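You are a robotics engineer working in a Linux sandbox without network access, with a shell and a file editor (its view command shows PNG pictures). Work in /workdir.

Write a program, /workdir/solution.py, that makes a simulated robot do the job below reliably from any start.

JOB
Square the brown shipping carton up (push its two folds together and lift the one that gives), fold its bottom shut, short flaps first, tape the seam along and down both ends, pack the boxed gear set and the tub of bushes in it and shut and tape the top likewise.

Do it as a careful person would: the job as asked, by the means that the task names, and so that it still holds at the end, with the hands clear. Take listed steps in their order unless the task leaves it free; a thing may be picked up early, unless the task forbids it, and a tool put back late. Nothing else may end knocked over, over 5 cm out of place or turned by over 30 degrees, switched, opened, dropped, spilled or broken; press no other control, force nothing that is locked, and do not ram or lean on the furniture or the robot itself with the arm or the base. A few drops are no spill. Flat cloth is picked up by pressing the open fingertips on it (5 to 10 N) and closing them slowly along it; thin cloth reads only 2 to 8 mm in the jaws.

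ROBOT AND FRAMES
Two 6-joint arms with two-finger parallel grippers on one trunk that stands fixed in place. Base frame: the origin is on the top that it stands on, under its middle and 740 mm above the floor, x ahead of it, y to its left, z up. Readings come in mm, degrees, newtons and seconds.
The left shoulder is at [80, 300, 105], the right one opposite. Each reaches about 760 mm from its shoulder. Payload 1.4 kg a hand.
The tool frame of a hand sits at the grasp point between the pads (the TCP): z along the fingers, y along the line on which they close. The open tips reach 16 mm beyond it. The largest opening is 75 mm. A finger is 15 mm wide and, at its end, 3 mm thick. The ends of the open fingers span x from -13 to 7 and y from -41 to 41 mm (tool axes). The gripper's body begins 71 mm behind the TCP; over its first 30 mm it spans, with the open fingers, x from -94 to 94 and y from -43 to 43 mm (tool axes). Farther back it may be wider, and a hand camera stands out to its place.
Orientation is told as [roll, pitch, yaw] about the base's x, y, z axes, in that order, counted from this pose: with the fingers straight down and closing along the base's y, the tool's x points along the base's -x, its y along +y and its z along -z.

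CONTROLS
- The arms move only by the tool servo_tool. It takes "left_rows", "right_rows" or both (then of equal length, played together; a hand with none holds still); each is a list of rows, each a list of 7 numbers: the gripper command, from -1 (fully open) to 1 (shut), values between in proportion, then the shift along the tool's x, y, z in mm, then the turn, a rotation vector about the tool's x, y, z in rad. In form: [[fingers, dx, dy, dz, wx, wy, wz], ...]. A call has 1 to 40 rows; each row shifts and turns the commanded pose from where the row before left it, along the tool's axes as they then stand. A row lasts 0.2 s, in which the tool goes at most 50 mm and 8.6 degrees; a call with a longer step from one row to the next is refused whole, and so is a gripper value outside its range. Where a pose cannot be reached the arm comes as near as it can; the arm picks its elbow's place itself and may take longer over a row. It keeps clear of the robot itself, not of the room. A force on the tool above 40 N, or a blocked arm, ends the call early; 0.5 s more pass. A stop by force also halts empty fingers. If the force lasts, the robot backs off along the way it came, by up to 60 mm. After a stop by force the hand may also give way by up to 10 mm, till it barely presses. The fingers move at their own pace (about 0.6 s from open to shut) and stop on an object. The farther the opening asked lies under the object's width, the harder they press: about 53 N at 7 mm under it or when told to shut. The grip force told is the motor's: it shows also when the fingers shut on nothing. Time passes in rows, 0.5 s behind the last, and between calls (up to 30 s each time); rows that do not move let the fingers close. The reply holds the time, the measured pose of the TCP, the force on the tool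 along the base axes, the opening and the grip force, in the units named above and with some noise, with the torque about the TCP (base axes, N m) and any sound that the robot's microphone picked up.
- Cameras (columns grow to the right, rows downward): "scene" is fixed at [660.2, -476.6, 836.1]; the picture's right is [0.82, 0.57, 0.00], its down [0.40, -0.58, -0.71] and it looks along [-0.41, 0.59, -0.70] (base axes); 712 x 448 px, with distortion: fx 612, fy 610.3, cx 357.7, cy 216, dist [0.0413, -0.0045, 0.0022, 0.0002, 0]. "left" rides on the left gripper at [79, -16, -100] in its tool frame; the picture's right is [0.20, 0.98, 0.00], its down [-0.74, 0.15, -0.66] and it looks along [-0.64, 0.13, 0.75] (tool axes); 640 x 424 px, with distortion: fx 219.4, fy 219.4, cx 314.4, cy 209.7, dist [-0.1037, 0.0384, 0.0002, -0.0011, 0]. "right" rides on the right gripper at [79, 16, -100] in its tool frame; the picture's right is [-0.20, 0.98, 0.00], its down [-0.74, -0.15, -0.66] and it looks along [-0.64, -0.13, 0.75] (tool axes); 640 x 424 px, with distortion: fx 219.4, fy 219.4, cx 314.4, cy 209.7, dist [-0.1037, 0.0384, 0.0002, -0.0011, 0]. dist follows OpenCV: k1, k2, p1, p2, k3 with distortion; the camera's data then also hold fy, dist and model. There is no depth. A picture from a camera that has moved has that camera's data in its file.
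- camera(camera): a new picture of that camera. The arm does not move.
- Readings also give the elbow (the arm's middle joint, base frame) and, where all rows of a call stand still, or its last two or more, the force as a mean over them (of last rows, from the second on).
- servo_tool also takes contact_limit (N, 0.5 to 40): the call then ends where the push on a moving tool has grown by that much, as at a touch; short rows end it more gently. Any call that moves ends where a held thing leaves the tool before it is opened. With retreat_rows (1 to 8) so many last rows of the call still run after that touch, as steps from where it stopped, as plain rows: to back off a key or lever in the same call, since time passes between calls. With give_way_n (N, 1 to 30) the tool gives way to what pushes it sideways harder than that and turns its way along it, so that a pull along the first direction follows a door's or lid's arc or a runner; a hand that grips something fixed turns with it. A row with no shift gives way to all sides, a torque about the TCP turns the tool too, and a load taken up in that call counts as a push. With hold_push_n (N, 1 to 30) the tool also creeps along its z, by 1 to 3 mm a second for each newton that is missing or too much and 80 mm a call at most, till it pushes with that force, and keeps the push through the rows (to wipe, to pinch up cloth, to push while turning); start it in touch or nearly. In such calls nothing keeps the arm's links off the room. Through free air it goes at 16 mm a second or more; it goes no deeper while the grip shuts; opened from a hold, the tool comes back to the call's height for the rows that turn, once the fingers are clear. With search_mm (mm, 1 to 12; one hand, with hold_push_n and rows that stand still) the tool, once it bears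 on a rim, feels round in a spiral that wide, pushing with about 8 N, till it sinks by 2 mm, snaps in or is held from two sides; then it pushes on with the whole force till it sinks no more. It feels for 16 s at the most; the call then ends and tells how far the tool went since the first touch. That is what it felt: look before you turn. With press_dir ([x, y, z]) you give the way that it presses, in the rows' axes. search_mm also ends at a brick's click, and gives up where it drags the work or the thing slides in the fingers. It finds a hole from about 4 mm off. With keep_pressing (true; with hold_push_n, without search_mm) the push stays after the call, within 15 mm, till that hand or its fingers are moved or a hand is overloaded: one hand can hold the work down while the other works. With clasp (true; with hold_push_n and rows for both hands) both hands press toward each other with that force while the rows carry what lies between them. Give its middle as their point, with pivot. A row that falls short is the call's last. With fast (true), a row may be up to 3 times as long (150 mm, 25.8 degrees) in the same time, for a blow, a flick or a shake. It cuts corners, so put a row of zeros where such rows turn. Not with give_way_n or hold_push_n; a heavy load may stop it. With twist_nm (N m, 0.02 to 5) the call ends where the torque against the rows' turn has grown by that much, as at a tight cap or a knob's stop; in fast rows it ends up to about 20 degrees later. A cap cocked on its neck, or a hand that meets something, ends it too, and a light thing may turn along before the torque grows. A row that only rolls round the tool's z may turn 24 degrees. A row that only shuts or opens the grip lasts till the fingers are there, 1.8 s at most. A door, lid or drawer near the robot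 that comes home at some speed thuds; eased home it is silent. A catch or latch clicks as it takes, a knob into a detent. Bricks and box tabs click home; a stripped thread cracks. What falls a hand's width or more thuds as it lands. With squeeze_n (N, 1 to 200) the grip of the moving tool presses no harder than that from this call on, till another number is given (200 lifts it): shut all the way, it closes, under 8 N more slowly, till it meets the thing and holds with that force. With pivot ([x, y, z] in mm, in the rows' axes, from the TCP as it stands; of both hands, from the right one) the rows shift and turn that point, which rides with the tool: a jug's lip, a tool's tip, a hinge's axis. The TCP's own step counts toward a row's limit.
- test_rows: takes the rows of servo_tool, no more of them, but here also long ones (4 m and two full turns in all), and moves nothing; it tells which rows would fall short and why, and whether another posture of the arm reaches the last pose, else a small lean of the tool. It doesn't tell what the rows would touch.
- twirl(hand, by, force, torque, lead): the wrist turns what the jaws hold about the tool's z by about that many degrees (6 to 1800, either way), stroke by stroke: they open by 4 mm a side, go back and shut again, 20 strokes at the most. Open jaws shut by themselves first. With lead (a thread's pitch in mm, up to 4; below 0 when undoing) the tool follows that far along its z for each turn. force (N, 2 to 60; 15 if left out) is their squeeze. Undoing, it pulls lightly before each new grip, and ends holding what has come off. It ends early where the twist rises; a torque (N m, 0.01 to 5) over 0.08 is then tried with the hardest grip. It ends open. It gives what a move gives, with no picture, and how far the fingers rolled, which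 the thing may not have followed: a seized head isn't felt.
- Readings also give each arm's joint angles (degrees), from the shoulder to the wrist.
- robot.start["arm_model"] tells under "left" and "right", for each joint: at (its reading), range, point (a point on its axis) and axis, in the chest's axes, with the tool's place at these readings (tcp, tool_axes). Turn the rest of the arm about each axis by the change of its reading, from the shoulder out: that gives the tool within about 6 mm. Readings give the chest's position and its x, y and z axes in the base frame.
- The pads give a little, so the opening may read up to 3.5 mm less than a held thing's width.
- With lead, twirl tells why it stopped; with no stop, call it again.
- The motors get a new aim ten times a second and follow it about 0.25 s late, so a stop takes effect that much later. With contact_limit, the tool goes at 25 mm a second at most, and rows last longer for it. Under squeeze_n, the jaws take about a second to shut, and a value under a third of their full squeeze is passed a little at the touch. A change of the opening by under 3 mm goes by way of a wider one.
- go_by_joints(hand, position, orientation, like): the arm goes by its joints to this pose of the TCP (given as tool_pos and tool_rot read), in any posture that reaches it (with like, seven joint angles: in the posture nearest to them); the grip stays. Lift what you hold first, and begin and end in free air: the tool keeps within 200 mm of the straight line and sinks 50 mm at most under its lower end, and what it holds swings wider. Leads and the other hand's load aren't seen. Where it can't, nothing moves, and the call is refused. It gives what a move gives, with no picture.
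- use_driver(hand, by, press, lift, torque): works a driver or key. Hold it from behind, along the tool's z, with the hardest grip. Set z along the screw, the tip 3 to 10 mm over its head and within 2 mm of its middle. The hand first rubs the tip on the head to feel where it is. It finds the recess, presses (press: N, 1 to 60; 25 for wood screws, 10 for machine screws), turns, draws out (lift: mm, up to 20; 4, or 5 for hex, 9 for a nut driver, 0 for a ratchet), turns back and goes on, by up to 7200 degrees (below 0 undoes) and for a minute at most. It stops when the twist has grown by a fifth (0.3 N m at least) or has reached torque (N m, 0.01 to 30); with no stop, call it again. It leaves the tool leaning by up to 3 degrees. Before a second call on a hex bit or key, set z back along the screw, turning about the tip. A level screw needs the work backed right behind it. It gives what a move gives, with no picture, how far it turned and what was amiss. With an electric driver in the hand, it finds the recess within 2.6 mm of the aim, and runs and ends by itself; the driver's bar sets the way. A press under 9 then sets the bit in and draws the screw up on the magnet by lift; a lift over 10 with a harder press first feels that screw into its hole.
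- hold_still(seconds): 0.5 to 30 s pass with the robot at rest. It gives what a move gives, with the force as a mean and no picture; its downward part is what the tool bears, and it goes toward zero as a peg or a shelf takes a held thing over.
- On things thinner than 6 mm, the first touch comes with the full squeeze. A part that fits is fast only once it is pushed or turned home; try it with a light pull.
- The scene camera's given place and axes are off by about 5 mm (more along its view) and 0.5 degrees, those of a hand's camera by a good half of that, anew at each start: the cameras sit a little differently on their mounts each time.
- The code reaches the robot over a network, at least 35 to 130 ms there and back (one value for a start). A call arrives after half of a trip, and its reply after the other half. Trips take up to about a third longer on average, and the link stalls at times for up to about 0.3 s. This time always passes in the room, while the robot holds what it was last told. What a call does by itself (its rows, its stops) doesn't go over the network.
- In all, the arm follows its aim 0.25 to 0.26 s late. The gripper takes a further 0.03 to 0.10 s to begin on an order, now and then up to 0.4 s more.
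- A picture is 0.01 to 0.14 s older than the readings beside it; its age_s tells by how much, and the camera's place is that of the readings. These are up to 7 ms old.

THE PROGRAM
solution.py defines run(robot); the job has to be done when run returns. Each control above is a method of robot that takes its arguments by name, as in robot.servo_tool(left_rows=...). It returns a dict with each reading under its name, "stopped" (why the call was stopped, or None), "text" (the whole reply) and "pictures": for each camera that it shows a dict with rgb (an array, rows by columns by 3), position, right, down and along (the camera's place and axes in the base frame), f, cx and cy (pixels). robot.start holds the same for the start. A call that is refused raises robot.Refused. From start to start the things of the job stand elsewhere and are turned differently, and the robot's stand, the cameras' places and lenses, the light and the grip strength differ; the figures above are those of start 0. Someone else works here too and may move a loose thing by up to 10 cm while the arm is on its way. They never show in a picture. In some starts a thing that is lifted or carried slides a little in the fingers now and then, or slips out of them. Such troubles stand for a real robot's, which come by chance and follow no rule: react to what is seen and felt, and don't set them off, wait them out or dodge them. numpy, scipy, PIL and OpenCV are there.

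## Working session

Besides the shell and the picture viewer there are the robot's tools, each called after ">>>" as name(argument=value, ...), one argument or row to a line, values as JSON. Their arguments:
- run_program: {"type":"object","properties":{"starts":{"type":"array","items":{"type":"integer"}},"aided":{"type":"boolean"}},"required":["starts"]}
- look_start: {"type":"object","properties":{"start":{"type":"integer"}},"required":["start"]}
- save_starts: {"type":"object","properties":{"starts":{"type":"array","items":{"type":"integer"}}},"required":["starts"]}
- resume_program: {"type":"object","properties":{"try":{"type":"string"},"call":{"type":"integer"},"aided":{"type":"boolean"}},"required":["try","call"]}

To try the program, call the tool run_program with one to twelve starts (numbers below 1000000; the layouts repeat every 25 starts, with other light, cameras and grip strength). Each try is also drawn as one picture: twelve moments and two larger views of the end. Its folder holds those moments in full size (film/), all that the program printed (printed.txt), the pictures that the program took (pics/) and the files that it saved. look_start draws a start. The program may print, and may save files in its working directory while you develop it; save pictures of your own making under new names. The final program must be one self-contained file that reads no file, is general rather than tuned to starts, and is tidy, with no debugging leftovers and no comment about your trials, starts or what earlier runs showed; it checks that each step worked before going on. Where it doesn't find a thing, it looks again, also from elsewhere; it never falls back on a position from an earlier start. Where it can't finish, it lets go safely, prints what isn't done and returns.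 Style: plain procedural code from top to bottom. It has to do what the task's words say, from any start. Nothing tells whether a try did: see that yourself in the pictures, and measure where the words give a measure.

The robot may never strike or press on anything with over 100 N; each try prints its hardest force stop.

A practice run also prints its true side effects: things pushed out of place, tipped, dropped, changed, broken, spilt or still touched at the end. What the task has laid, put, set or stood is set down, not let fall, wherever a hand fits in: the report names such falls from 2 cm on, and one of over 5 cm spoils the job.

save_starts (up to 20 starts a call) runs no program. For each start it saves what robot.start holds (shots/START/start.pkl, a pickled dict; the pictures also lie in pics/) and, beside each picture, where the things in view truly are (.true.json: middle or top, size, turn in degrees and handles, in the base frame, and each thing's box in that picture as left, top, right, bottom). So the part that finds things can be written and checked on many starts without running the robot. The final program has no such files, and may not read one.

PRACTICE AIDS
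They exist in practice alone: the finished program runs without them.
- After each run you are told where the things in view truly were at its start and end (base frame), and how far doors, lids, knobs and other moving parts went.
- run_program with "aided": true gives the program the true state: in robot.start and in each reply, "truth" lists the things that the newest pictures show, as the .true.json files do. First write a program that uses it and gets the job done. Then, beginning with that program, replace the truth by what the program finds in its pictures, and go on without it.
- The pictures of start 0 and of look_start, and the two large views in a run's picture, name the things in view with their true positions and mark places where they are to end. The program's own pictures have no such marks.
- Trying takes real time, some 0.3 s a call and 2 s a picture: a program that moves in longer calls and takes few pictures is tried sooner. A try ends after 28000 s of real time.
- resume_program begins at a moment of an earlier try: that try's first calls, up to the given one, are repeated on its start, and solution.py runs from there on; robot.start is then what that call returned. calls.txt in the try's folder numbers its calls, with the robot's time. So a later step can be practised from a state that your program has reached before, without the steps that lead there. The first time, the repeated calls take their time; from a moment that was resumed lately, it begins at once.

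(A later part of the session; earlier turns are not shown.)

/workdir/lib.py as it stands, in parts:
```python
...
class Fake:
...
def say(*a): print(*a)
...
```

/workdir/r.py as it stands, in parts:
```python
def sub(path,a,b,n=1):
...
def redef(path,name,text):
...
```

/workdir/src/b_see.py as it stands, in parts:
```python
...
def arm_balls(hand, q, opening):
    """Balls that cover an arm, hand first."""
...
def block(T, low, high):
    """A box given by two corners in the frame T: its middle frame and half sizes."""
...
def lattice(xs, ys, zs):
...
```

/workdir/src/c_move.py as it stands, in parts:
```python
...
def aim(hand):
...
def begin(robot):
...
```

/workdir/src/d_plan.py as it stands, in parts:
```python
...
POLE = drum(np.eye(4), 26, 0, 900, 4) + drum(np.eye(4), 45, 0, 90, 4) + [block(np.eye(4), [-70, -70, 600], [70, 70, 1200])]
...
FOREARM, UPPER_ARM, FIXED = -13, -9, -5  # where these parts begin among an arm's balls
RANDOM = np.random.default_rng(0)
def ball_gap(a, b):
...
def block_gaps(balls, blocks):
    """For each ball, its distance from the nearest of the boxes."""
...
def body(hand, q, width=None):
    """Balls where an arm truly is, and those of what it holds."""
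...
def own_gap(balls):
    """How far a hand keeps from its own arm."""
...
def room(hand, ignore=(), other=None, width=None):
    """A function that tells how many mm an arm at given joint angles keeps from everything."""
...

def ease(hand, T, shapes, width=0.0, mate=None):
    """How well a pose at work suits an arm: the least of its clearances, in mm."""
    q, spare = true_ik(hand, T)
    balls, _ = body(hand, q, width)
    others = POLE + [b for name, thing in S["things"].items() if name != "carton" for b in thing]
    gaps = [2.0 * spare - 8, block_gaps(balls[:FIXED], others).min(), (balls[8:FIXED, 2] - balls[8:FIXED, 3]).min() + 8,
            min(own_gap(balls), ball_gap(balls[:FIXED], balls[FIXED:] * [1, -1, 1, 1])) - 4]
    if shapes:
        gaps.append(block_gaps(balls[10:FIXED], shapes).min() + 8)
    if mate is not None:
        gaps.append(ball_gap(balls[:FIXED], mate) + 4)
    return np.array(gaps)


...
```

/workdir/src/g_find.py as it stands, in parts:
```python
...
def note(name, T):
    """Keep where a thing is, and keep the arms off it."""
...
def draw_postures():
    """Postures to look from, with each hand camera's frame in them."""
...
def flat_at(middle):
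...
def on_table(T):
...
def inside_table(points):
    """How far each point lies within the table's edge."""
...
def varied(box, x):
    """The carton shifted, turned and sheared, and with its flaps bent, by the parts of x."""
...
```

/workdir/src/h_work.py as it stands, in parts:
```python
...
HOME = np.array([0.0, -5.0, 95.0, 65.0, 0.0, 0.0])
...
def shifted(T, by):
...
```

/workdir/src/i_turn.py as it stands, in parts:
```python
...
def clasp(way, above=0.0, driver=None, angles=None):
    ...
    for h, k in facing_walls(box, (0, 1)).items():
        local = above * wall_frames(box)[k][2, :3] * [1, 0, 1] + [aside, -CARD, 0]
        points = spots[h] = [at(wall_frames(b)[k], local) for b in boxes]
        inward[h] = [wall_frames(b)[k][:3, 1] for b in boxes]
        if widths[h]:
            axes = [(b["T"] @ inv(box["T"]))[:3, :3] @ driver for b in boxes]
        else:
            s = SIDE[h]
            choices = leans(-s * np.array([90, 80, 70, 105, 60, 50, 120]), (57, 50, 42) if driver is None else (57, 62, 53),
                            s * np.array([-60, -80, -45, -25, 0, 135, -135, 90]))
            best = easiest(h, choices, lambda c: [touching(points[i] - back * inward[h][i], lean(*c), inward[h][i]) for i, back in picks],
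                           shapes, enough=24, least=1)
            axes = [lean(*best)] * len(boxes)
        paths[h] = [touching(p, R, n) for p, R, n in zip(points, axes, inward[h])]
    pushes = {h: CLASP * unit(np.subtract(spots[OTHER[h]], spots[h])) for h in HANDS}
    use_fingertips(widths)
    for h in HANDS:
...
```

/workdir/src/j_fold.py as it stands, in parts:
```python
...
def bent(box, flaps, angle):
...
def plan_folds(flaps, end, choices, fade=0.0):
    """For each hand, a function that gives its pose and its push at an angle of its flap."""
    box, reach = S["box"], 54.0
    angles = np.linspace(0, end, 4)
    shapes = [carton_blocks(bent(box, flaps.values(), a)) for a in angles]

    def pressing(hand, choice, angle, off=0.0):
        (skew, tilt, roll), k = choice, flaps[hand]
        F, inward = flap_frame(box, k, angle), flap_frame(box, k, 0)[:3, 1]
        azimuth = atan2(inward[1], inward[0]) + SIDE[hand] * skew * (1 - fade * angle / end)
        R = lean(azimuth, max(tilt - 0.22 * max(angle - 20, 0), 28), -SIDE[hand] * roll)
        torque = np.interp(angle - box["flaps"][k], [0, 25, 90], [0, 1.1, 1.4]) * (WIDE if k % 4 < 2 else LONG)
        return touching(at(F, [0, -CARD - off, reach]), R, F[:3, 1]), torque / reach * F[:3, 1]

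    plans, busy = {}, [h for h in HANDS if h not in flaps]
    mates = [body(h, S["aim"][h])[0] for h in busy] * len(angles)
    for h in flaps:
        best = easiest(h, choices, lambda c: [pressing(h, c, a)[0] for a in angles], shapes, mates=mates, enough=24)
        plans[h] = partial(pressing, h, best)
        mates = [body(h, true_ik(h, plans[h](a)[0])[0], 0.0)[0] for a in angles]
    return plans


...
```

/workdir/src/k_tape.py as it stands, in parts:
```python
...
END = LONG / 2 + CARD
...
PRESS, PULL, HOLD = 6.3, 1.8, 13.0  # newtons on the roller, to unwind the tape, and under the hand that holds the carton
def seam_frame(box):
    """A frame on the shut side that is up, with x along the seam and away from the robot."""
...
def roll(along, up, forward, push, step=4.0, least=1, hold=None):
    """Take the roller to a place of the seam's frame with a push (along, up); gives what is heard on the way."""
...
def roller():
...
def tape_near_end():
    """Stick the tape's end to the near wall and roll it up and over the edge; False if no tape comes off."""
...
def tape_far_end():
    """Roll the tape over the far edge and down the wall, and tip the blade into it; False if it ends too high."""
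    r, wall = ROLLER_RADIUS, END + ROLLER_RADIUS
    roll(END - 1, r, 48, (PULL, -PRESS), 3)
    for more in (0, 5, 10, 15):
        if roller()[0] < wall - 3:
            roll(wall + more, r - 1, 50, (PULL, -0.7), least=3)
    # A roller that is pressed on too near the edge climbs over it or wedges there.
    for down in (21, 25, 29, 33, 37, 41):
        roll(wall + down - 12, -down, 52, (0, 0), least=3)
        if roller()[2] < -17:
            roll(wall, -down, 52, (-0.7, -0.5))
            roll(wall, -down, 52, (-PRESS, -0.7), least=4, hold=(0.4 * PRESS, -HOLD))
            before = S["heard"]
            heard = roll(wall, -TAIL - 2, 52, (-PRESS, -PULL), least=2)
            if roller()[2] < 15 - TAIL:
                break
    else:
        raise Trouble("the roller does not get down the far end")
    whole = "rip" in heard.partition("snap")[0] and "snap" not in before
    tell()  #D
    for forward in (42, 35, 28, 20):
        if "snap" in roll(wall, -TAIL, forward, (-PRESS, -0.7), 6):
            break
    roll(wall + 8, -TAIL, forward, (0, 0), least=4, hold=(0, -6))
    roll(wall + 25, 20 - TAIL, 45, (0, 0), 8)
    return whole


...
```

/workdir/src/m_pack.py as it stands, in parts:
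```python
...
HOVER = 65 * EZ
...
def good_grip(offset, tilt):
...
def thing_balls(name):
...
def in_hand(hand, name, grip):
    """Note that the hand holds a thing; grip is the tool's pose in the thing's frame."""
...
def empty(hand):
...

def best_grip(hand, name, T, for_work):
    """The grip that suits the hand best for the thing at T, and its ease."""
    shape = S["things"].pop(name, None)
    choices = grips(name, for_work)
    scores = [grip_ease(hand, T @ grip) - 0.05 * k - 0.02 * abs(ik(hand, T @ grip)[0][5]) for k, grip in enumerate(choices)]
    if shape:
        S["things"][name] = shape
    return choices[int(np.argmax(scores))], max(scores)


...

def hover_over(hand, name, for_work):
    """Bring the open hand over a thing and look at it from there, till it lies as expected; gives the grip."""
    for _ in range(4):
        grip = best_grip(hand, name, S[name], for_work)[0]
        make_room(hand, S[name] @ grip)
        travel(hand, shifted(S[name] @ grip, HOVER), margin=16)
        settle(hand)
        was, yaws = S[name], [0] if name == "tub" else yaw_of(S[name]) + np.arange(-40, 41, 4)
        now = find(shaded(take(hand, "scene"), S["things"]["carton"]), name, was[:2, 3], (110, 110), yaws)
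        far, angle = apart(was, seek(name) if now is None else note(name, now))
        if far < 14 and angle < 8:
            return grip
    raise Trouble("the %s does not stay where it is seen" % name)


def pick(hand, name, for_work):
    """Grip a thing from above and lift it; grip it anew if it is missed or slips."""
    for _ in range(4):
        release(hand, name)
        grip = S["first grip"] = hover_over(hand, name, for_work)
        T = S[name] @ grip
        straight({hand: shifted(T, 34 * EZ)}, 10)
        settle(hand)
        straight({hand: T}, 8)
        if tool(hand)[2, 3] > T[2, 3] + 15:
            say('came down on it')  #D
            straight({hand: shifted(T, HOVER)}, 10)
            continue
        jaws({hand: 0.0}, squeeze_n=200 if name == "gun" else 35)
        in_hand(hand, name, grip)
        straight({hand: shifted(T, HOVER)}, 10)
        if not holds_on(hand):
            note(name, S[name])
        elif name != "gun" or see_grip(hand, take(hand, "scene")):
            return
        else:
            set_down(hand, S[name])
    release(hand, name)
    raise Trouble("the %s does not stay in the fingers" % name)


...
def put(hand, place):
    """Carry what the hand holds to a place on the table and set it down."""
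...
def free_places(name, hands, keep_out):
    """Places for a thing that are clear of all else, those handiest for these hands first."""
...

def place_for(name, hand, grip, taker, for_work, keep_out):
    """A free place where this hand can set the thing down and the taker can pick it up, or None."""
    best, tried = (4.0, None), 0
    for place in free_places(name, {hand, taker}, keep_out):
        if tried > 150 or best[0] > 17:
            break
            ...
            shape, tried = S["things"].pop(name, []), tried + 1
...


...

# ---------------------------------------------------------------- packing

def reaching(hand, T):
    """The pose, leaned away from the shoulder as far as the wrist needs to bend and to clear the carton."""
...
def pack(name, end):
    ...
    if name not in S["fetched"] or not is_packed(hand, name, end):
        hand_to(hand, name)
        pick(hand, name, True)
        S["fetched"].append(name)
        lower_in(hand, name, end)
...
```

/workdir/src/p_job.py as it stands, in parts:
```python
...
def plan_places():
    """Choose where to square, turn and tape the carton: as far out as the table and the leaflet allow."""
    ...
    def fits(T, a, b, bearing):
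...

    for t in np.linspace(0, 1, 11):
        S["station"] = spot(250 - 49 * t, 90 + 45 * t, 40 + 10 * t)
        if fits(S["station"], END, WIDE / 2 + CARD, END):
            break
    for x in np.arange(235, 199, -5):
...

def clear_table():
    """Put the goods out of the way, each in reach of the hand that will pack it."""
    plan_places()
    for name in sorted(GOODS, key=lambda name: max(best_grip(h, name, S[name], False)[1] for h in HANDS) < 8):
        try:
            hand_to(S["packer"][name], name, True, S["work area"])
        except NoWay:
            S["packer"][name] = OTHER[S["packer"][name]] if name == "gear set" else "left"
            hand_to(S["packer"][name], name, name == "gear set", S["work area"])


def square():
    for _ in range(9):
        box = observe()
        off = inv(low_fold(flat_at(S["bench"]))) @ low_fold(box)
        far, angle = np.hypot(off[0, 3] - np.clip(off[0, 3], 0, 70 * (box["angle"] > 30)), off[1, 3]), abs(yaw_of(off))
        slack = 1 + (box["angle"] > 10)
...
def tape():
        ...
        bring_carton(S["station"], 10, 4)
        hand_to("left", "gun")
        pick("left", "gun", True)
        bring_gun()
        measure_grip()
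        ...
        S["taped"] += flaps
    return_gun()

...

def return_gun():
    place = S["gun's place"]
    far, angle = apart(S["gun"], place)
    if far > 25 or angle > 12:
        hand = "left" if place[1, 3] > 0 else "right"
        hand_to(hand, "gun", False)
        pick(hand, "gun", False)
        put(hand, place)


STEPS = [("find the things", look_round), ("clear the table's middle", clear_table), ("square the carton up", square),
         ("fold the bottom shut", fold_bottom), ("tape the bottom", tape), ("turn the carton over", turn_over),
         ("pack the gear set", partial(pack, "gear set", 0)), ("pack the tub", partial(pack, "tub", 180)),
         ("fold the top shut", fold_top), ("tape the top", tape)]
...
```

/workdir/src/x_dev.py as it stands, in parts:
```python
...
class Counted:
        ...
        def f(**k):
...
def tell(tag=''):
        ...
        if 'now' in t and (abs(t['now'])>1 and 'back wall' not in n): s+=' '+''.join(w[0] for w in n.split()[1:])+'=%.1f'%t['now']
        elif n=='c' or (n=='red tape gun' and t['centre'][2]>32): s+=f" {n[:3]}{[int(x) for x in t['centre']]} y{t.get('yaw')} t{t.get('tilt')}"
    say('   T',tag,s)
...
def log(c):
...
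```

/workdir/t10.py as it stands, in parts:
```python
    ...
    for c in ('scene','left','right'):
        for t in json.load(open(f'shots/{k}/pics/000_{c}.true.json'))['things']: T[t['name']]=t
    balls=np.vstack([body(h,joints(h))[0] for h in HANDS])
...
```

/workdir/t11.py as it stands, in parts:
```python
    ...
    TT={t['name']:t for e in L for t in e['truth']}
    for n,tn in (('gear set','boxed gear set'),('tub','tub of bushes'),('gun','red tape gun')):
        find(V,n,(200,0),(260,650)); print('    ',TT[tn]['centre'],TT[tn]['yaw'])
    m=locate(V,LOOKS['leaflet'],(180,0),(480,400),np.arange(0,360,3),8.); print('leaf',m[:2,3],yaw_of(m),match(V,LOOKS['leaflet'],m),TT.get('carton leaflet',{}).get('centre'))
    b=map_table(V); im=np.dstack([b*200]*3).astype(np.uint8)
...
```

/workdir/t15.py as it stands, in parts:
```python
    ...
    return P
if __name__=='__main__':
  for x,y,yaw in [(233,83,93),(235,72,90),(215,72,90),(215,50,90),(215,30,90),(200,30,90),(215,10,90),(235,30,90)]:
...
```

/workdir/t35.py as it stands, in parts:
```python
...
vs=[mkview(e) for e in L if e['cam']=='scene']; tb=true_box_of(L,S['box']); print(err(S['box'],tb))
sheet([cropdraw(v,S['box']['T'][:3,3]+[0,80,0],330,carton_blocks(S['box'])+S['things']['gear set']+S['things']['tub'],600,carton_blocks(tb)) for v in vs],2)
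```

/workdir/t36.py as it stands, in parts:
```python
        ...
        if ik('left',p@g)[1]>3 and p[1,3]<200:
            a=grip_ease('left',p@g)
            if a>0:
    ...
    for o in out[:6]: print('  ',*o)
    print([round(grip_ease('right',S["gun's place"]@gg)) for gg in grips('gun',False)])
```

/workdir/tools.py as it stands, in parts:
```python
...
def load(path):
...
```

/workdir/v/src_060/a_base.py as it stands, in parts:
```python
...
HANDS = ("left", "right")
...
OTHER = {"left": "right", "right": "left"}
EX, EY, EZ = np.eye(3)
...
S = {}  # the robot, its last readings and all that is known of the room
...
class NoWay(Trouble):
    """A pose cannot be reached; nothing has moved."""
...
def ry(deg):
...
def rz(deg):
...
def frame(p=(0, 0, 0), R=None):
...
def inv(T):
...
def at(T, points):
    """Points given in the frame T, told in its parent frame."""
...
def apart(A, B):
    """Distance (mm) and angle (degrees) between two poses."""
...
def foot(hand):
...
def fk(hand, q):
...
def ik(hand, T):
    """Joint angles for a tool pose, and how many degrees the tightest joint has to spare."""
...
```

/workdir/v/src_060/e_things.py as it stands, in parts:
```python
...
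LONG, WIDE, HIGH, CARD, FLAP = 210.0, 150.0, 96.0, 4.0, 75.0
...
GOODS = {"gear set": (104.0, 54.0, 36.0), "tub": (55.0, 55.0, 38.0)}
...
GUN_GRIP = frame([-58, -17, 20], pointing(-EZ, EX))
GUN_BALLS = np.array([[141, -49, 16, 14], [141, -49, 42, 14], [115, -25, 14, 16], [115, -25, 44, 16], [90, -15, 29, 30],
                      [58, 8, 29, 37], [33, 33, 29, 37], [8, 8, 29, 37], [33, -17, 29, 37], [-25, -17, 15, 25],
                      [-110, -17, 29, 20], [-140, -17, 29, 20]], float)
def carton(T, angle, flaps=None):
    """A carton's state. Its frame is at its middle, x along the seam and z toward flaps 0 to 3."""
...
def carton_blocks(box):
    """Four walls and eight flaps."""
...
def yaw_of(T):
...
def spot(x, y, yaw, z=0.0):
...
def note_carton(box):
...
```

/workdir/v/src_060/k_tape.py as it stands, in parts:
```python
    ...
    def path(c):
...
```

```bash
cd /workdir && cat > ed.py <<'E'
from r import *
sub('i_','(57, 62, 53)','(57, 62)')
sub('j_','[pressing(h, c, a)[0] for a in angles], shapes','[pressing(h, c, a, 16 * (a == 0))[0] for a in angles], shapes')
sub('k_',"""    for more in (0, 5, 10, 15):
        if roller()[0] < wall - 3:
            roll(wall + more, r - 1, 50, (PULL, -0.7), least=3)
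    # A roller that is pressed on too near the edge climbs over it or wedges there.
    for down in (21, 25, 29, 33, 37, 41):
        roll(wall + down - 12, -down, 52, (0, 0), least=3)
        if roller()[2] < -17:
            roll(wall, -down, 52, (-0.7, -0.5))
            roll(wall, -down, 52, (-PRESS, -0.7), least=4, hold=(0.4 * PRESS, -HOLD))
""","""    # The gun catches on the edge unless the roller goes round it well clear of the wall.
    for out in (15, 20, 26, 32):
        if roller()[0] < wall + 8 and roller()[2] > -14:
            roll(wall + out - 3, 6, 51, (PULL, 0), least=3)
        roll(wall + out, -5 - out, 52, (0.5, 0), least=3)
        if roller()[2] < -15:
            roll(wall, -5 - out, 52, (-0.7, -0.5))
            roll(wall, -5 - out, 52, (-PRESS, -0.7), least=4, hold=(0.4 * PRESS, -HOLD))
""")
redef('m_','grips','''
def grips(name, for_work=False):
    """Tool poses in a thing's frame: those to pack or to tape with, or all that do to move it."""
    if name == "gun":
        return [GUN_GRIP @ frame(R=ry(-4) @ rz(spin)) for spin in ((0,) if for_work else (0, 180))]
    spins = range(0, 360, 180 if name == "gear set" else 30)
    offset = 23 if for_work and name == "gear set" else 0
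    return [frame(R=rz(spin)) @ good_grip(offset, tilt) for tilt in ((38,) if for_work else (8, 30, 19, 42)) for spin in spins]
''')
redef('m_','grip_ease','''
def grip_ease(hand, T, name=None):
    """How well an arm gets down to a pose, at the thing of that name."""
    poses = (T, shifted(T, HOVER))
    if min(ik(hand, P)[1] for P in poses) < -2:
        return -99.0
    low, high = (ease(hand, P, S["things"]["carton"], 60.0 if name == "gun" else 75.0, ignore=name) for P in poses)
    return min(low.min(), high[0] + 10, high[1:].min(), 28.0)
''')
redef('m_','best_grip','''
def best_grip(hand, name, T, choices):
    """That one of the grips which suits the hand best for the thing at T, and its ease."""
    scores = [grip_ease(hand, T @ grip, name) - 0.05 * k - 0.02 * abs(ik(hand, T @ grip)[0][5]) for k, grip in enumerate(choices)]
    return choices[int(np.argmax(scores))], max(scores)
''')
sub('d_','width=0.0, mate=None):','width=0.0, mate=None, ignore=None):')
sub('d_','if name != "carton" for b','if name not in ("carton", ignore) for b')
sub('m_','def hover_over(hand, name, for_work)','def hover_over(hand, name, choices)')
sub('m_','best_grip(hand, name, S[name], for_work)[0]','best_grip(hand, name, S[name], choices)[0]')
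sub('m_','def pick(hand, name, for_work)','def pick(hand, name, choices)')
sub('m_','hover_over(hand, name, for_work)','hover_over(hand, name, choices)')
redef('m_','place_for','''
def place_for(name, hand, grip, taker, wanted, keep_out):
    """How handy the best free place is where this hand can set the thing down for the taker, and that place."""
    best, tried = (0.0, None), 0
    for place in free_places(name, {hand, taker}, keep_out):
        if tried > 250 or best[0] > 20:
            break
        if ik(hand, place @ grip)[1] > 6 and any(ik(taker, place @ g)[1] > 6 for g in wanted):
            score, tried = grip_ease(hand, place @ grip, name), tried + 1
            if score > best[0]:
                best = max(best, (min(score, best_grip(taker, name, place, wanted)[1]), place), key=lambda b: b[0])
    return best


def lies_clear(name, blocks):
    balls = thing_balls(name)
    return not blocks or block_gaps(np.column_stack([at(S[name], balls[:, :3]), balls[:, 3]]), blocks).min() > -12
''')
redef('m_','hand_to','''
def hand_to(taker, name, wanted, keep_out):
    """Move a thing, from hand to hand if need be, till it lies clear of the boxes and the taker can take one of these grips."""
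    for enough in (10, 3, 3, 0):
        now = best_grip(taker, name, S[name], wanted)[1] if lies_clear(name, keep_out) else -99
        if now > enough:
            return
        moves = []
        for hand in HANDS:
            for choices in [[g] for g in grips(name)] if name == "gun" else [grips(name)]:
                grip, easy = best_grip(hand, name, S[name], choices)
                for bonus, *needs in [(9, wanted, keep_out)] + [(0, grips(name), [])] * (hand != taker) if easy > -6 else []:
                    score, place = place_for(name, hand, grip, taker, *needs)
                    moves += [(min(score, easy + 3) + bonus, hand, grip, place)] * (score > max(now, 0))
        if not moves:
            break
        score, hand, grip, place = max(moves, key=lambda move: move[0])
        say('move', name, hand, place[:2, 3], round(yaw_of(place)), round(score))  #D
        pick(hand, name, [grip] if name == "gun" else grips(name))
        put(hand, place if name == "gun" else on_table(place @ grip @ inv(S["grip"])))
    if best_grip(taker, name, S[name], wanted)[1] < -4 or not lies_clear(name, keep_out):
        raise NoWay("there is no free place for the %s" % name)
''')
sub('m_','] * (score > max(now, 0))','] if score > max(now, 0) else []')
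sub('m_',"""        hand_to(hand, name)
        pick(hand, name, True)
""","""        fetch(hand, name, grips(name, True))
""")
sub('m_','''

# ---------------------------------------------------------------- packing''','''

def fetch(hand, name, wanted):
    hand_to(hand, name, wanted, [])
    pick(hand, name, wanted)


# ---------------------------------------------------------------- packing''')
sub('p_',"""        hand_to("left", "gun")
        pick("left", "gun", True)
""","""        fetch("left", "gun", grips("gun", True))
""")
redef('p_','clear_table','''
def clear_table():
    """Put the goods and the gun out of the way, each in reach of the hand that will use it as far as there is room."""
    plan_places()
    for name in sorted(GOODS, key=lambda name: max(best_grip(h, name, S[name], grips(name))[1] for h in HANDS) < 8):
        try:
            hand_to(S["packer"][name], name, grips(name, True), S["work area"])
        except NoWay:
            S["packer"][name] = OTHER[S["packer"][name]] if name == "gear set" else "left"
            hand_to(S["packer"][name], name, grips(name, name == "gear set"), S["work area"])
    try:
        hand_to("left", "gun", grips("gun", True), S["work area"])
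    except NoWay:
        say('', 'NOGUN')  #D
        return_gun()
''')
redef('p_','return_gun','''
def return_gun():
    place = S["gun's place"]
    far, angle = apart(S["gun"], place)
    if far > 25 or angle > 12:
        hand = "left" if place[1, 3] > 0 else "right"
        fetch(hand, "gun", [g for g in grips("gun") if grip_ease(hand, place @ g, "gun") > 8] or [best_grip(hand, "gun", place, grips("gun"))[0]])
        put(hand, place)
''')
E
python3 ed.py; cat > t14.py <<'E'
from lib import *
import lib,json,sys,os
def layout(k):
    fs=[f for j in range(k,200,25) for f in glob.glob(f'runs/0[89]?_start{j}/state_1.pkl')]
    begin(Fake(k))
    if fs:
        S.update(pickle.load(open(sorted(fs)[-1],'rb'))[1]); S.setdefault("gun's place",S['gun']); return
    T={}
    for c in ('scene','left','right'):
        for t in json.load(open(f'shots/{k}/pics/000_{c}.true.json'))['things']: T[t['name']]=t
    for d in glob.glob(f'runs/0[67][0-7]_start{k}/log.pkl'):
        for e in pickle.load(open(d,'rb'))[:26]:
            for t in e['truth'] or []: T.setdefault(t['name'],t)
    t=T['brown shipping carton inside']; B=t['yaw']<0
    m=spot(*t['top'][:2],t['yaw'])@spot(75,43,0); note_carton(flat_at(m))
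    for n,tn,d in (('gear set','boxed gear set',None),('tub','tub of bushes',None),('gun','red tape gun',spot(200,-480,10) if B else spot(130,520,-170)),('leaflet','carton leaflet',spot(-165,220,90))):
        note(n,spot(*T[tn]['centre'][:2],T[tn]['yaw']*(n!='tub')) if tn in T else d if d is not None else spot(150,-200,0))
    e=({14:350,21:350,17:300}).get(k,400)
    S['table']=(spot(300,-60 if k==22 else -170,0),np.array([350,600])) if B else (spot(e-350,220,0),np.array([350,600]))
    for h in HANDS: S['aim'][h]=HOME
    S["gun's place"]=S['gun']; draw_postures()
if __name__=='__main__':
    def pick_(h,n,w): g,e=best_grip(h,n,S[n],w); in_hand(h,n,g); print(' e',round(e),end='')
    def put_(h,p): n=S['holds'][h]; empty(h); note(n,p)
    lib.pick=pick_; lib.put=put_; lib.say=lambda *a:print(' |',*a[1:],end='') if a[0]!='places' else 0
    np.set_printoptions(precision=0)
    for k in eval(sys.argv[1]):
        m=layout(k); t=time.time(); print(k,end='')
        try:
            clear_table()
            note_carton(carton(shifted(S['station'],123*EZ),90,[90,90,45,45,0,0,0,0])); print(' TAPE',end=''); fetch('left','gun',grips('gun',True)); put_('left',S['gun'])
            for n in GOODS: S['things'].pop(n)
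            note_carton(carton(shifted(S['station'],52*EZ),90,[90]*8)); print(' BACK',end=''); return_gun()
        except Trouble as e: print(' FAIL',e,end='')
        print(' t',round(time.time()-t))
E
(python3 t14.py "(4,5,6,12)" > v/o1.txt &  python3 t14.py "(15,22,23,24,17)" > v/o2.txt; wait); cat v/o1.txt v/o2.txt | sed 's/\. / /g; s/\.\]/]/g; s/  */ /g'
```

```text
4 | gear set left [380 320] 0 34 e 22 | tub left [240 360] 0 36 e 27 | gun right [200 120] 0 26 e 23 | gun right [200 120] 0 26 e 24 | gun right [200 120] 0 26 e 24 | gun right [200 120] 0 26 e 24 | NOGUN e 24 TAPE | gun right [ 240 -120] -150 23 e 23 e 14 BACK e 20 t 53
5 | tub left [380 300] 0 37 e 27 | gear set right [220 60] 150 9 e 6 | gear set left [440 180] 180 37 e 27 | gun right [220 120] 15 23 e 27 | gun right [220 120] 15 23 e 22 | gun right [220 120] 15 23 e 22 | gun right [220 120] 15 23 e 22 | NOGUN e 22 TAPE | gun right [100 -80] 0 12 e 27 | gun right [100 -80] 0 12 e 12 | gun right [100 -80] 0 12 e 12 | gun right [100 -80] 0 12 e 12 FAIL there is no free place for the gun t 63
6 | gear set left [380 300] 150 31 e 19 | tub left [420 180] 135 36 e 27 | gun right [200 100] -15 27 e 27 | gun right [200 100] -15 27 e 26 | gun right [200 100] -15 27 e 26 | gun right [200 100] -15 27 e 26 | NOGUN e 26 TAPE | gun right [ 200 -120] -165 21 e 26 e 12 BACK e 13 t 46
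12 | gear set left [380 320] 120 29 e 17 | tub left [480 380] 0 36 e 27 | gun right [220 80] 0 20 e 26 | gun right [220 100] 0 21 e 23 | gun right [220 100] 0 21 e 19 | gun right [220 100] 0 21 e 19 | NOGUN e 19 TAPE | gun right [ 240 -120] -150 19 e 7 e 19 BACK e 21 t 54
15 | tub left [380 320] 0 37 e 27 | gear set right [460 80] 30 13 e 1 | gun right [220 100] 0 22 e 27 | gun right [220 100] 0 22 e 20 | gun right [220 100] 0 22 e 20 | gun right [220 100] 0 22 e 20 | NOGUN e 22 TAPE | gun right [ 240 -120] -150 27 e 27 e 18 BACK e 20 t 49
22 | tub left [340 460] 135 25 e 13 | gear set left [420 380] -150 12 e 0 | NOGUN TAPE | gun right [ 180 -100] -15 24 e 28 e 15 BACK e 27 t 10
23 | gear set left [380 300] 150 36 e 28 | tub left [440 160] 0 16 e 4 | gun right [180 120] 0 22 e 26 | gun right [180 120] 0 22 e 20 | gun right [180 120] 0 22 e 20 | gun right [180 120] 0 22 e 20 | NOGUN e 20 TAPE | gun right [ 180 -120] -15 14 e 27 e 5 BACK e 22 t 51
24 | gear set left [380 320] 0 37 e 27 | tub left [420 220] 0 35 e 27 | gun right [200 80] -15 27 e 26 | gun right [200 80] -15 27 e 26 | gun right [200 80] -15 27 e 26 | gun right [200 80] -15 27 e 26 | NOGUN e 26 TAPE | gun right [ 200 -120] -165 21 e 27 e 12 BACK e 13 t 46
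17 | gear set left [180 -20] 180 27 e 28 | gear set left [180 -20] 180 27 e 27 | gear set left [180 -20] 180 27 e 27 | gear set left [180 -20] 180 27 e 27 | gear set left [260 540] -90 32 e 27 | tub left [ 60 680] 135 16 e 4 TAPE e 27 BACK t 5
```

```bash
cd /workdir && cat > t37.py <<'E'
from t14 import *
lib.say=lambda *a:None
np.set_printoptions(precision=0)
rng=np.random.default_rng(0)
g=grips('gun',True)[0]
def gapof(p):
    feet = [block(frame(foot(h)), [-45, -105, -105], [45, 105, 100]) for h in HANDS]
    blocks = POLE + feet + [b for other, thing in S["things"].items() if other != 'gun' for b in thing]
    return block_gaps(np.column_stack([at(p,GUN_BALLS[:,:3])*[1,1,.3],GUN_BALLS[:,3]]),blocks).min()
def sc(x,gg,low):
    p=spot(*x); s=gapof(p)
    if s>low: s=min(s,grip_ease('left',p@g,'gun'))
    if s>low: s=min(s,grip_ease('right',p@gg,'gun'))
    return s
for k in eval(sys.argv[1]):
    layout(k); plan_places(); print(k,S['station'][:2,3],[round(grip_ease('right',S['gun']@gg,'gun')) for gg in grips('gun')],end=' ')
    note_carton(carton(shifted(S['station'],123*EZ),90,[90,90,53,53,0,0,0,0]))
    for spin,x in ((0,(160,-80,135)),(0,(220,-120,200)),(1,(220,-110,0)),(0,(180,-120,-15)),(1,(170,-80,110))):
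        x=np.array(x,float); gg=grips('gun')[spin]; b=sc(x,gg,-999)
        for s in np.geomspace(25,2,400):
            y=x+s*rng.normal(size=3)*[1,1,.6]; v=sc(y,gg,b)
            if v>b: b,x=v,y
        print('|',spin,round(b),x,end='')
    print()
E
(python3 t37.py "(4,5,6,12)" > v/o1.txt &  python3 t37.py "(15,22,23,24)" > v/o2.txt; wait); cat v/o1.txt v/o2.txt | sed 's/\. / /g; s/\.\]/]/g; s/  */ /g'
```

```text
4 [250 90] [25, 28] | 0 19 [146 -67 135]| 0 17 [235 -97 196]| 1 17 [ 198 -117 -7]| 0 17 [ 199 -117 -7]| 1 8 [120 -86 123]
5 [250 90] [-13, 28] | 0 13 [ 172 -127 191]| 0 4 [ 248 -142 233]| 1 -8 [ 213 -106 15]| 0 15 [ 179 -112 -15]| 1 0 [129 -79 101]
6 [250 90] [28, 28] | 0 21 [154 -72 140]| 0 18 [ 212 -124 200]| 1 15 [ 192 -114 -11]| 0 15 [ 181 -113 -12]| 1 9 [122 -90 125]
12 [250 90] [9, 27] | 0 21 [206 -99 181]| 0 21 [ 226 -101 191]| 1 21 [ 237 -104 -1]| 0 18 [ 211 -115 -6]| 1 7 [ 134 -104 137]
15 [250 90] [28, 28] | 0 20 [154 -75 138]| 0 20 [ 223 -105 192]| 1 18 [ 216 -114 -5]| 0 17 [ 211 -114 -6]| 1 10 [119 -90 123]
22 [201 135] [-99, 28] | 0 23 [164 -72 146]| 0 28 [ 171 -105 198]| 1 26 [ 190 -100 -9]| 0 25 [ 198 -104 -8]| 1 10 [133 -93 132]
23 [250 90] [28, 28] | 0 20 [146 -69 135]| 0 20 [154 -71 141]| 1 15 [ 201 -114 -8]| 0 15 [ 204 -115 -7]| 1 9 [119 -88 121]
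24 [250 90] [28, 28] | 0 21 [155 -72 142]| 0 19 [ 232 -115 204]| 1 16 [ 198 -114 -9]| 0 15 [ 172 -112 -14]| 1 10 [120 -88 121]
```

```bash
cd /workdir && cat > ed.py <<'E'
from r import *
redef('m_','free_places','''
def spare_room(name, spots, yaw, keep_out):
    """How far a thing that is laid at these spots keeps from all else; less than 20 at the table's edge and in the boxes."""
    balls = thing_balls(name)
    feet = [block(frame(foot(h)), [-45, -105, -105], [45, 105, 100]) for h in HANDS]
    blocks = POLE + feet + [b for other, thing in S["things"].items() if other != name for b in thing]
    laid = np.tile(np.column_stack([balls[:, :3] @ rz(yaw).T * [1, 1, 0.3], balls[:, 3]]), (len(spots), 1, 1))
    laid[..., :3] += spots[:, None]
    gaps, clear = (block_gaps(laid.reshape(-1, 4), near).reshape(len(spots), -1).min(1) for near in (blocks, keep_out + feet))
    return np.min([gaps - 3, 2 * clear + 20, 2 * (inside_table(laid[..., :3]) - laid[..., 3]).min(1) + 10], axis=0)


def free_places(name, hands, keep_out):
    """Places for a thing that are clear of all else, those handiest for these hands first."""
    spots, found = lattice(np.arange(0, 580, 20), np.arange(-700, 701, 20), 0), []
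    for yaw in range(0, 360, {"gun": 15, "gear set": 30, "tub": 45}[name]):
        gaps, held = spare_room(name, spots, yaw, keep_out), spots + rz(yaw) @ grips(name)[0][:3, 3]
        cost = np.max([np.abs(np.linalg.norm((held - foot(h))[:, :2], axis=1) - 320) for h in hands], axis=0)
        found += [(cost[k] - 3 * min(gaps[k], 55), *spots[k, :2], yaw) for k in np.flatnonzero(gaps > 8)]
    return [spot(*place) for _, *place in sorted(found)]
''')
redef('m_','place_for','''
def place_for(name, hand, grip, taker, wanted, keep_out):
    """How handy the best free place is where this hand can set the thing down for the taker, and that place."""
    def better(best, place):
        score = spare_room(name, place[None, :3, 3], yaw_of(place), keep_out)[0]
        for h, choices in ((hand, [grip]), (taker, wanted)):
            score = min(score, best_grip(h, name, place, choices)[1]) if score > best[0] else score
        return (score, place) if score > best[0] else best

    best = (-40.0, S[name])
    near = (p for p in free_places(name, {hand, taker}, keep_out)
            if ik(hand, p @ grip)[1] > 4 and any(ik(taker, p @ g)[1] > 4 for g in wanted))
    for place, _ in zip(near, range(250)):
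        best = better(best, place)
        if best[0] > 20:
            return best
    for spread in np.geomspace(25, 2, 250):
        best = better(best, best[1] @ spot(*spread * RANDOM.normal(size=3) * [1, 1, 0.6]))
    return best


def best_move(taker, name, wanted, keep_out):
    """The handiest way to move a thing for the taker: its ease, the hand, its grip and the new place."""
    best = (-99.0, None, None, None)
    for hand in (taker, OTHER[taker]):
        for choices in [[g] for g in grips(name)] if name == "gun" else [grips(name)]:
            grip, easy = best_grip(hand, name, S[name], choices)
            if easy + 6 > max(best[0], 0) and best[0] < 16:
                score, place = place_for(name, hand, grip, taker, wanted, keep_out)
                best = max(best, (min(score, easy + 6), hand, grip, place), key=lambda move: move[0])
    return best
''')
redef('m_','lies_clear','')
redef('m_','hand_to','''
def hand_to(taker, name, wanted, keep_out):
    """Move a thing, from hand to hand if need be, till it lies clear of the boxes and the taker can take one of these grips."""
    def handiness():
        balls = np.column_stack([at(S[name], thing_balls(name)[:, :3]), thing_balls(name)[:, 3]])
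        return -99 if keep_out and block_gaps(balls, keep_out).min() < -18 else best_grip(taker, name, S[name], wanted)[1]

    for enough in (12 if keep_out else 2, 2, 2):
        if handiness() > enough:
            return
        score, hand, grip, place = best_move(taker, name, wanted, keep_out)
        if score < 9 and best_grip(taker, name, S[name], grips(name))[1] < 0:
            score, hand, grip, place = best_move(taker, name, grips(name), [])
        if score < max(handiness(), 0):
            break
        say('move', name, hand, place[:2, 3], round(yaw_of(place)), round(score))  #D
        pick(hand, name, [grip] if name == "gun" else grips(name))
        put(hand, place if name == "gun" else on_table(place @ grip @ inv(S["grip"])))
    if handiness() < -4:
        raise NoWay("there is no free place for the %s" % name)
''')
sub('m_','if score < 9 and best','if score < 9 and name != "gun" and best')
redef('p_','clear_table','''
def clear_table():
    """Put the goods out of the way, each in reach of the hand that will pack it."""
    plan_places()
    for name in sorted(GOODS, key=lambda name: max(best_grip(h, name, S[name], grips(name))[1] for h in HANDS) < 8):
        try:
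            hand_to(S["packer"][name], name, grips(name, True), S["work area"])
        except NoWay:
            S["packer"][name] = OTHER[S["packer"][name]] if name == "gear set" else "left"
            hand_to(S["packer"][name], name, grips(name, name == "gear set"), S["work area"])
''')
sub('p_',"""    for t in np.linspace(0, 1, 11):
        S["station"] = spot(250 - 49 * t, 90 + 45 * t, 40 + 10 * t)
        if fits(S["station"], END, WIDE / 2 + CARD, END):
""","""    def gun_gets_by(station):
        things, wanted = S["things"], grips("gun", True)
        S["things"] = {"leaflet": things.get("leaflet", []), "carton": carton_blocks(bent(carton(shifted(station, 123 * EZ), 90), range(4), 55))}
        room_enough = best_grip("left", "gun", S["gun"], wanted)[1] > 2 or best_move("left", "gun", wanted, [])[0] > 9
        S["things"] = things
        return room_enough

    for t in (0, 0.15, 0.3, 0.45, 0.6, 0.8, 1):
        S["station"] = spot(250 - 49 * t, 90 + 45 * t, 40 + 10 * t)
        if fits(S["station"], END, WIDE / 2 + CARD, END) and (t > 0.5 or gun_gets_by(S["station"])):
""")
E
python3 ed.py; sed -i "s/ if a\[0\]!='places' else 0//" t14.py
(python3 t14.py "(4,5,6,12)" > v/o1.txt &  python3 t14.py "(15,22,23,24,17)" > v/o2.txt; wait); cat v/o1.txt v/o2.txt | sed 's/\. / /g; s/\.\]/]/g; s/  */ /g'
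```

```text
4 | [250 90] 235 | gear set left [380 340] 0 28 e 22 | tub left [480 240] 90 25 e 27 TAPE | gun right [202 -98] -179 16 e 23 e 16 BACK e 16 t 10
5 | [250 90] 200 | tub left [380 320] 0 27 e 27 | gear set right [180 80] 150 12 e 6 | gear set left [460 200] 180 28 e 27 TAPE | gun right [ 178 -113] -14 13 e 27 e 13 BACK e 23 t 6
6 | [250 90] 210 | gear set left [380 320] 150 25 e 19 | tub left [460 200] 45 23 e 27 TAPE | gun right [ 184 -114] -179 16 e 26 e 16 BACK e 17 t 8
12 | [250 90] 235 | gear set left [380 340] 150 23 e 17 | tub left [460 220] 45 23 e 27 TAPE | gun right [ 230 -109] -2 18 e 26 e 18 BACK e 27 t 10
15 | [250 90] 235 | tub left [380 340] 0 27 e 27 | gear set right [500 80] 0 7 e 1 TAPE | gun right [ 246 -115] -149 19 e 27 e 19 BACK e 19 t 5
22 | [201 135] 200 | tub left [340 460] 135 19 e 13 | gear set left [420 380] -150 6 e 0 TAPE | gun right [ 191 -100] -8 23 e 28 e 25 BACK e 27 t 3
23 | [250 90] 215 | gear set left [380 340] 120 27 e 28 | tub left [440 200] 0 10 e 4 TAPE | gun right [ 176 -121] -178 14 e 27 e 14 BACK e 15 t 9
24 | [250 90] 220 | gear set left [380 340] 0 28 e 27 | tub left [420 240] 90 21 e 27 TAPE | gun right [ 201 -101] -179 18 e 27 e 18 BACK e 18 t 5
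17 | [221 117] 225 | gear set right [ 244 -332] 34 20 e 27 | tub left [120 660] -90 10 e 4 TAPE e 27 BACK t 2
```

```bash
cd /workdir && cat > dry.py <<'E'
# dry.py "layouts" seed : kinematic dry run of the whole job
from t14 import *
import traceback
np.set_printoptions(precision=0)
rng=np.random.default_rng(int(sys.argv[2]) if len(sys.argv)>2 else 0)
W={}
def caller():
    st=[f.name for f in traceback.extract_stack() if f.name not in ('send_','follow','through','straight','caller','flag','roll','<lambda>','jaws','settle')]
    return st[-1] if st[-1] not in ('travel','bend_flaps','leave_flaps','meet_flaps','clasp') else st[-2]+'.'+st[-1][:4]
def flag(kind,v,lim):
    if v<lim: k=(S['stage'],caller(),kind); W[k]=min(W.get(k,99),round(v))
def send_(told,**o):
    n=max(map(len,told.values()))
    for i in list(range(0,n,2))+[n-1]:
        q={h:(told[h][min(i,len(told[h])-1)] if h in told else S['told'][h]) for h in HANDS}
        B={h:arm_balls(h,np.array(q[h]),S['jaws'][h]) for h in HANDS}
        flag('arms',ball_gap(B['left'],B['right']),3)
        for h in told:
            flag('own'+h[0],own_gap(B[h]),-2); b=body(h,np.array(q[h]))[0][:FIXED]
            flag('pole'+h[0],block_gaps(b,POLE).min(),2)
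            for nm,t in S['things'].items():
                if nm!='carton' and caller() not in ('pick','release','set_down'): flag(nm[:4]+h[0],block_gaps(b,t).min(),0)
    for h in told: S['told'][h]=np.array(told[h][-1])
    S['heard']+='rip'
lib.send=send_; lib.joints=lambda h:S['aim'][h]; lib.opening=lambda h:S['jaws'][h]; lib.wait=lambda s:0; lib.anchor=lambda h:0
lib.tool=lambda h:aim(h)
lib.take=lambda *c:[]; lib.holds_on=lambda h:True; lib.tape_seen=lambda *a:True; lib.evidence=lambda v,k,p:np.ones(len(p))
for n in 'say show tell judge onwalls gun'.split(): setattr(lib,n,lambda *a:0)
lib.find=lambda v,n,*a:S[n]@spot(*rng.normal(size=3)*[3,3,1.5*(n!='tub')])
def noisy(b,s=1): return varied(b,np.r_[rng.normal(size=4)*[4,4,1.5,1.5*(b['angle']>10)]*s,np.zeros(8)]),0.9
lib.fit_carton=lambda v,b,s:noisy(b); lib.fit_shut=lambda v,b:noisy(b,.5)
def see_(h,v): in_hand(h,'gun',shifted(S['first grip'],rng.normal(size=3)*[3,0,3])@frame(R=ry(rng.normal()*3))); return True
lib.see_grip=see_
pw=lib.part_walls
def pw_(*a): pw(*a); return True
lib.part_walls=pw_
if __name__=='__main__':
  for k in eval(sys.argv[1]):
    layout(k); W.clear(); t=time.time(); msg=''
    for i,(name,step) in list(enumerate(STEPS))[1:]:
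        S['stage']=i
        try: step()
        except Trouble as e: msg=f'FAIL {i} {e} '+'>'.join(f.name for f in traceback.extract_tb(sys.exc_info()[2])[1:]); break
    print(k,'t',round(time.time()-t),msg,' '.join(f'{s}:{c}:{n}={v}' for (s,c,n),v in W.items()),flush=True)
E
export OMP_NUM_THREADS=1 OPENBLAS_NUM_THREADS=1; (python3 dry.py "range(0,25,2)" > v/o1.txt 2>&1 &  python3 dry.py "range(1,25,2)" > v/o2.txt 2>&1; wait); cat v/o1.txt v/o2.txt | sort -n | cut -c1-420
```

```text
                                        ~~~~~~~~^^^
                                        ~~~~~~~~^^^
    begin(Fake(k))
    begin(Fake(k))
    layout(k); W.clear(); t=time.time(); msg=''
    layout(k); W.clear(); t=time.time(); msg=''
    lib.send=send_; lib.joints=lambda h:S['aim'][h]; lib.opening=lambda h:S['jaws'][h]; lib.wait=lambda s:0; lib.anchor=lambda h:0
    lib.send=send_; lib.joints=lambda h:S['aim'][h]; lib.opening=lambda h:S['jaws'][h]; lib.wait=lambda s:0; lib.anchor=lambda h:0
    ~~~~~^^^^^^^^^
    ~~~~~^^^^^^^^^
    ~~~~~~^^^
    ~~~~~~^^^
  File "/workdir/dry.py", line 25, in <lambda>
  File "/workdir/dry.py", line 25, in <lambda>
  File "/workdir/dry.py", line 39, in <module>
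  File "/workdir/dry.py", line 39, in <module>
  File "/workdir/t14.py", line 5, in layout
  File "/workdir/t14.py", line 5, in layout
  File "<string>", line 196, in begin
  File "<string>", line 196, in begin
  File "<string>", line 71, in take_over
  File "<string>", line 71, in take_over
KeyError: 'left'
KeyError: 'left'
Traceback (most recent call last):
Traceback (most recent call last):
```

```bash
cd /workdir && sed -i "s/lib.joints=lambda h:S\['aim'\]\[h\]/lib.joints=lambda h:S['aim'].get(h,HOME)/" dry.py; cat > dry.sh <<'E'
export OMP_NUM_THREADS=1 OPENBLAS_NUM_THREADS=1; (python3 dry.py "list($1)[::2]" $2 > v/o1.txt 2>&1 &  python3 dry.py "list($1)[1::2]" $2 > v/o2.txt 2>&1; wait); cat v/o1.txt v/o2.txt | sort -s -n -k1,1 | cut -c1-${3:-420}
E
sh dry.sh "range(25)" 0
```

```text
0 t 15  
1 t 14  
2 t 16  
3 t 16  
4 t 32  
5 t 39 FAIL 9 a pose is out of the left arm's reach tape>put>travel 1:pick:poler=-1 4:bring_gun:polel=-1 8:meet_flaps.trav:leafr=-11 8:trap_short_flaps.meet:leafr=-24 8:trap_short_flaps.bend:leafr=-18
6 t 30  8:trap_short_flaps.meet:leafr=-2
7 t 18  
8 t 19  4:bring_gun:polel=-4
9 t 15  4:bring_gun:polel=0
10 t 19  4:bring_gun:polel=2
11 t 17  
12 t 40  
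13 t 16  
14 t 18  
15 t 33  1:pick:arms=0 4:bring_gun:polel=-1 9:bring_gun:polel=1 9:tape_near_end:polel=-1
16 t 16  
17 t 24  4:bring_gun:polel=1 4:tape_near_end:polel=1 9:bring_gun:polel=-1 9:tape_near_end:polel=-4
18 t 16  
19 t 16  
20 t 17  
21 t 18  4:bring_gun:polel=-3
22 t 11 FAIL 3 a pose is out of the left arm's reach fold_bottom>fold_shut>fold_long>meet_flaps>travel 
23 t 34  4:bring_gun:polel=-2 8:meet_flaps.trav:leafr=-5 8:trap_short_flaps.meet:leafr=-18 8:trap_short_flaps.bend:leafr=-13
24 t 29  
```

```bash
cd /workdir && cat > t38.py <<'E'
from dry import *
def gaps(q,w):
    B={h:arm_balls(h,np.array(q[h]),w[h]) for h in HANDS}
    a,b=B['left'],B['right']; D=np.linalg.norm(a[:,None,:3]-b[None,:,:3],axis=2)-a[:,None,3]-b[None,:,3]
    i,j=np.unravel_index(D.argmin(),D.shape); held=S['held']['left'].copy(); held[:,:3]=at(fk('left',q['left']),held[:,:3])
    return round(D.min()),int(i),int(j),round(ball_gap(held,b))
rec=[]
def s2(told,**o):
    send_(told); rec.append(gaps(S['told'],{'left':22,'right':75}))
for run in sorted(glob.glob('runs/08[47]_start*')):
    if not os.path.exists(run+'/state_4.pkl'): continue
    L=pickle.load(open(run+'/log.pkl','rb'))
    for e in L:
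        if e['cam']=='right' and e['S']['holds']['left']=='gun' and e['S']['push']['right'][2]<-5:
            S.update(copy.deepcopy(e['S'])); rec.clear(); lib.send=s2
            S.update(heard="", seam=seam_frame(S["box"]), drift=0.0); tape_near_end()
            print(run[5:],e['tag'],S['seam'][:3,3],rec[3],min(rec),min(r[3] for r in rec))
E
python3 t38.py; grep -n "^25[01] \|^ *25[01]" runs/087_start32/calls.txt | cut -c1-300
```

```text
084_start26 4 [246.  85. 173.] (19, 0, 35, -17) (19, 0, 35, -17) -17
084_start26 9 [245.  88. 102.] (12, 0, 35, -20) (12, 0, 35, -20) -34
084_start26 9 [245.  89. 102.] (13, 0, 35, -14) (13, 0, 35, -14) -20
084_start28 4 [243.  92. 173.] (22, 0, 35, 3) (22, 0, 35, 3) 3
084_start28 4 [243.  92. 173.] (20, 0, 35, -2) (20, 0, 35, -2) -2
084_start28 9 [249.  85. 102.] (27, 0, 36, 12) (26, 0, 35, 25) 0
084_start37 4 [242.  94. 174.] (56, 0, 35, 17) (51, 0, 35, 47) 17
084_start42 4 [221. 111. 173.] (31, 0, 35, 20) (31, 0, 35, 20) 20
084_start46 4 [243.  95. 173.] (39, 0, 35, 28) (37, 0, 35, 40) 28
084_start46 4 [244.  90. 172.] (36, 0, 35, 27) (33, 0, 35, 36) 27
084_start46 4 [244.  91. 172.] (36, 0, 35, 26) (33, 0, 35, 35) 26
084_start46 9 [249.  85. 102.] (47, 0, 36, 33) (47, 0, 36, 33) 22
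084_start46 9 [248.  84. 102.] (40, 0, 36, 31) (40, 0, 36, 31) 21
087_start25 4 [243.  90. 173.] (39, 0, 35, 21) (37, 0, 35, 36) 21
087_start25 9 [239.  90. 103.] (49, 0, 36, 28) (48, 0, 35, 44) 13
087_start27 4 [247.  88. 173.] (44, 0, 35, -6) (42, 0, 35, 43) -6
087_start27 9 [245.  92. 101.] (37, 0, 36, 5) (37, 0, 36, 5) -11
087_start29 4 [243.  94. 173.] (24, 0, 35, 2) (23, 0, 35, 22) 2
087_start29 9 [242.  93. 103.] (32, 0, 36, 10) (29, 0, 35, 27) -8
087_start32 4 [247.  89. 173.] (11, 0, 35, -8) (11, 0, 35, -8) -8
087_start33 4 [250.  85. 173.] (30, 0, 35, 17) (30, 0, 35, 17) 17
087_start33 4 [249.  86. 173.] (31, 0, 35, 17) (31, 0, 35, 17) 17
087_start33 9 [247.  90. 102.] (30, 0, 36, 16) (30, 0, 36, 16) 16
087_start40 4 [247.  89. 173.] (30, 0, 35, 13) (27, 0, 35, 22) 13
087_start40 9 [250.  86. 102.] (33, 0, 36, 12) (33, 0, 36, 12) 5
087_start42 4 [222. 111. 173.] (33, 0, 35, 21) (33, 0, 35, 21) 21
087_start42 4 [221. 112. 173.] (34, 0, 35, 14) (34, 0, 35, 14) 14
250:250 564.6 s servo_tool
251:251 565.5 s servo_tool
```

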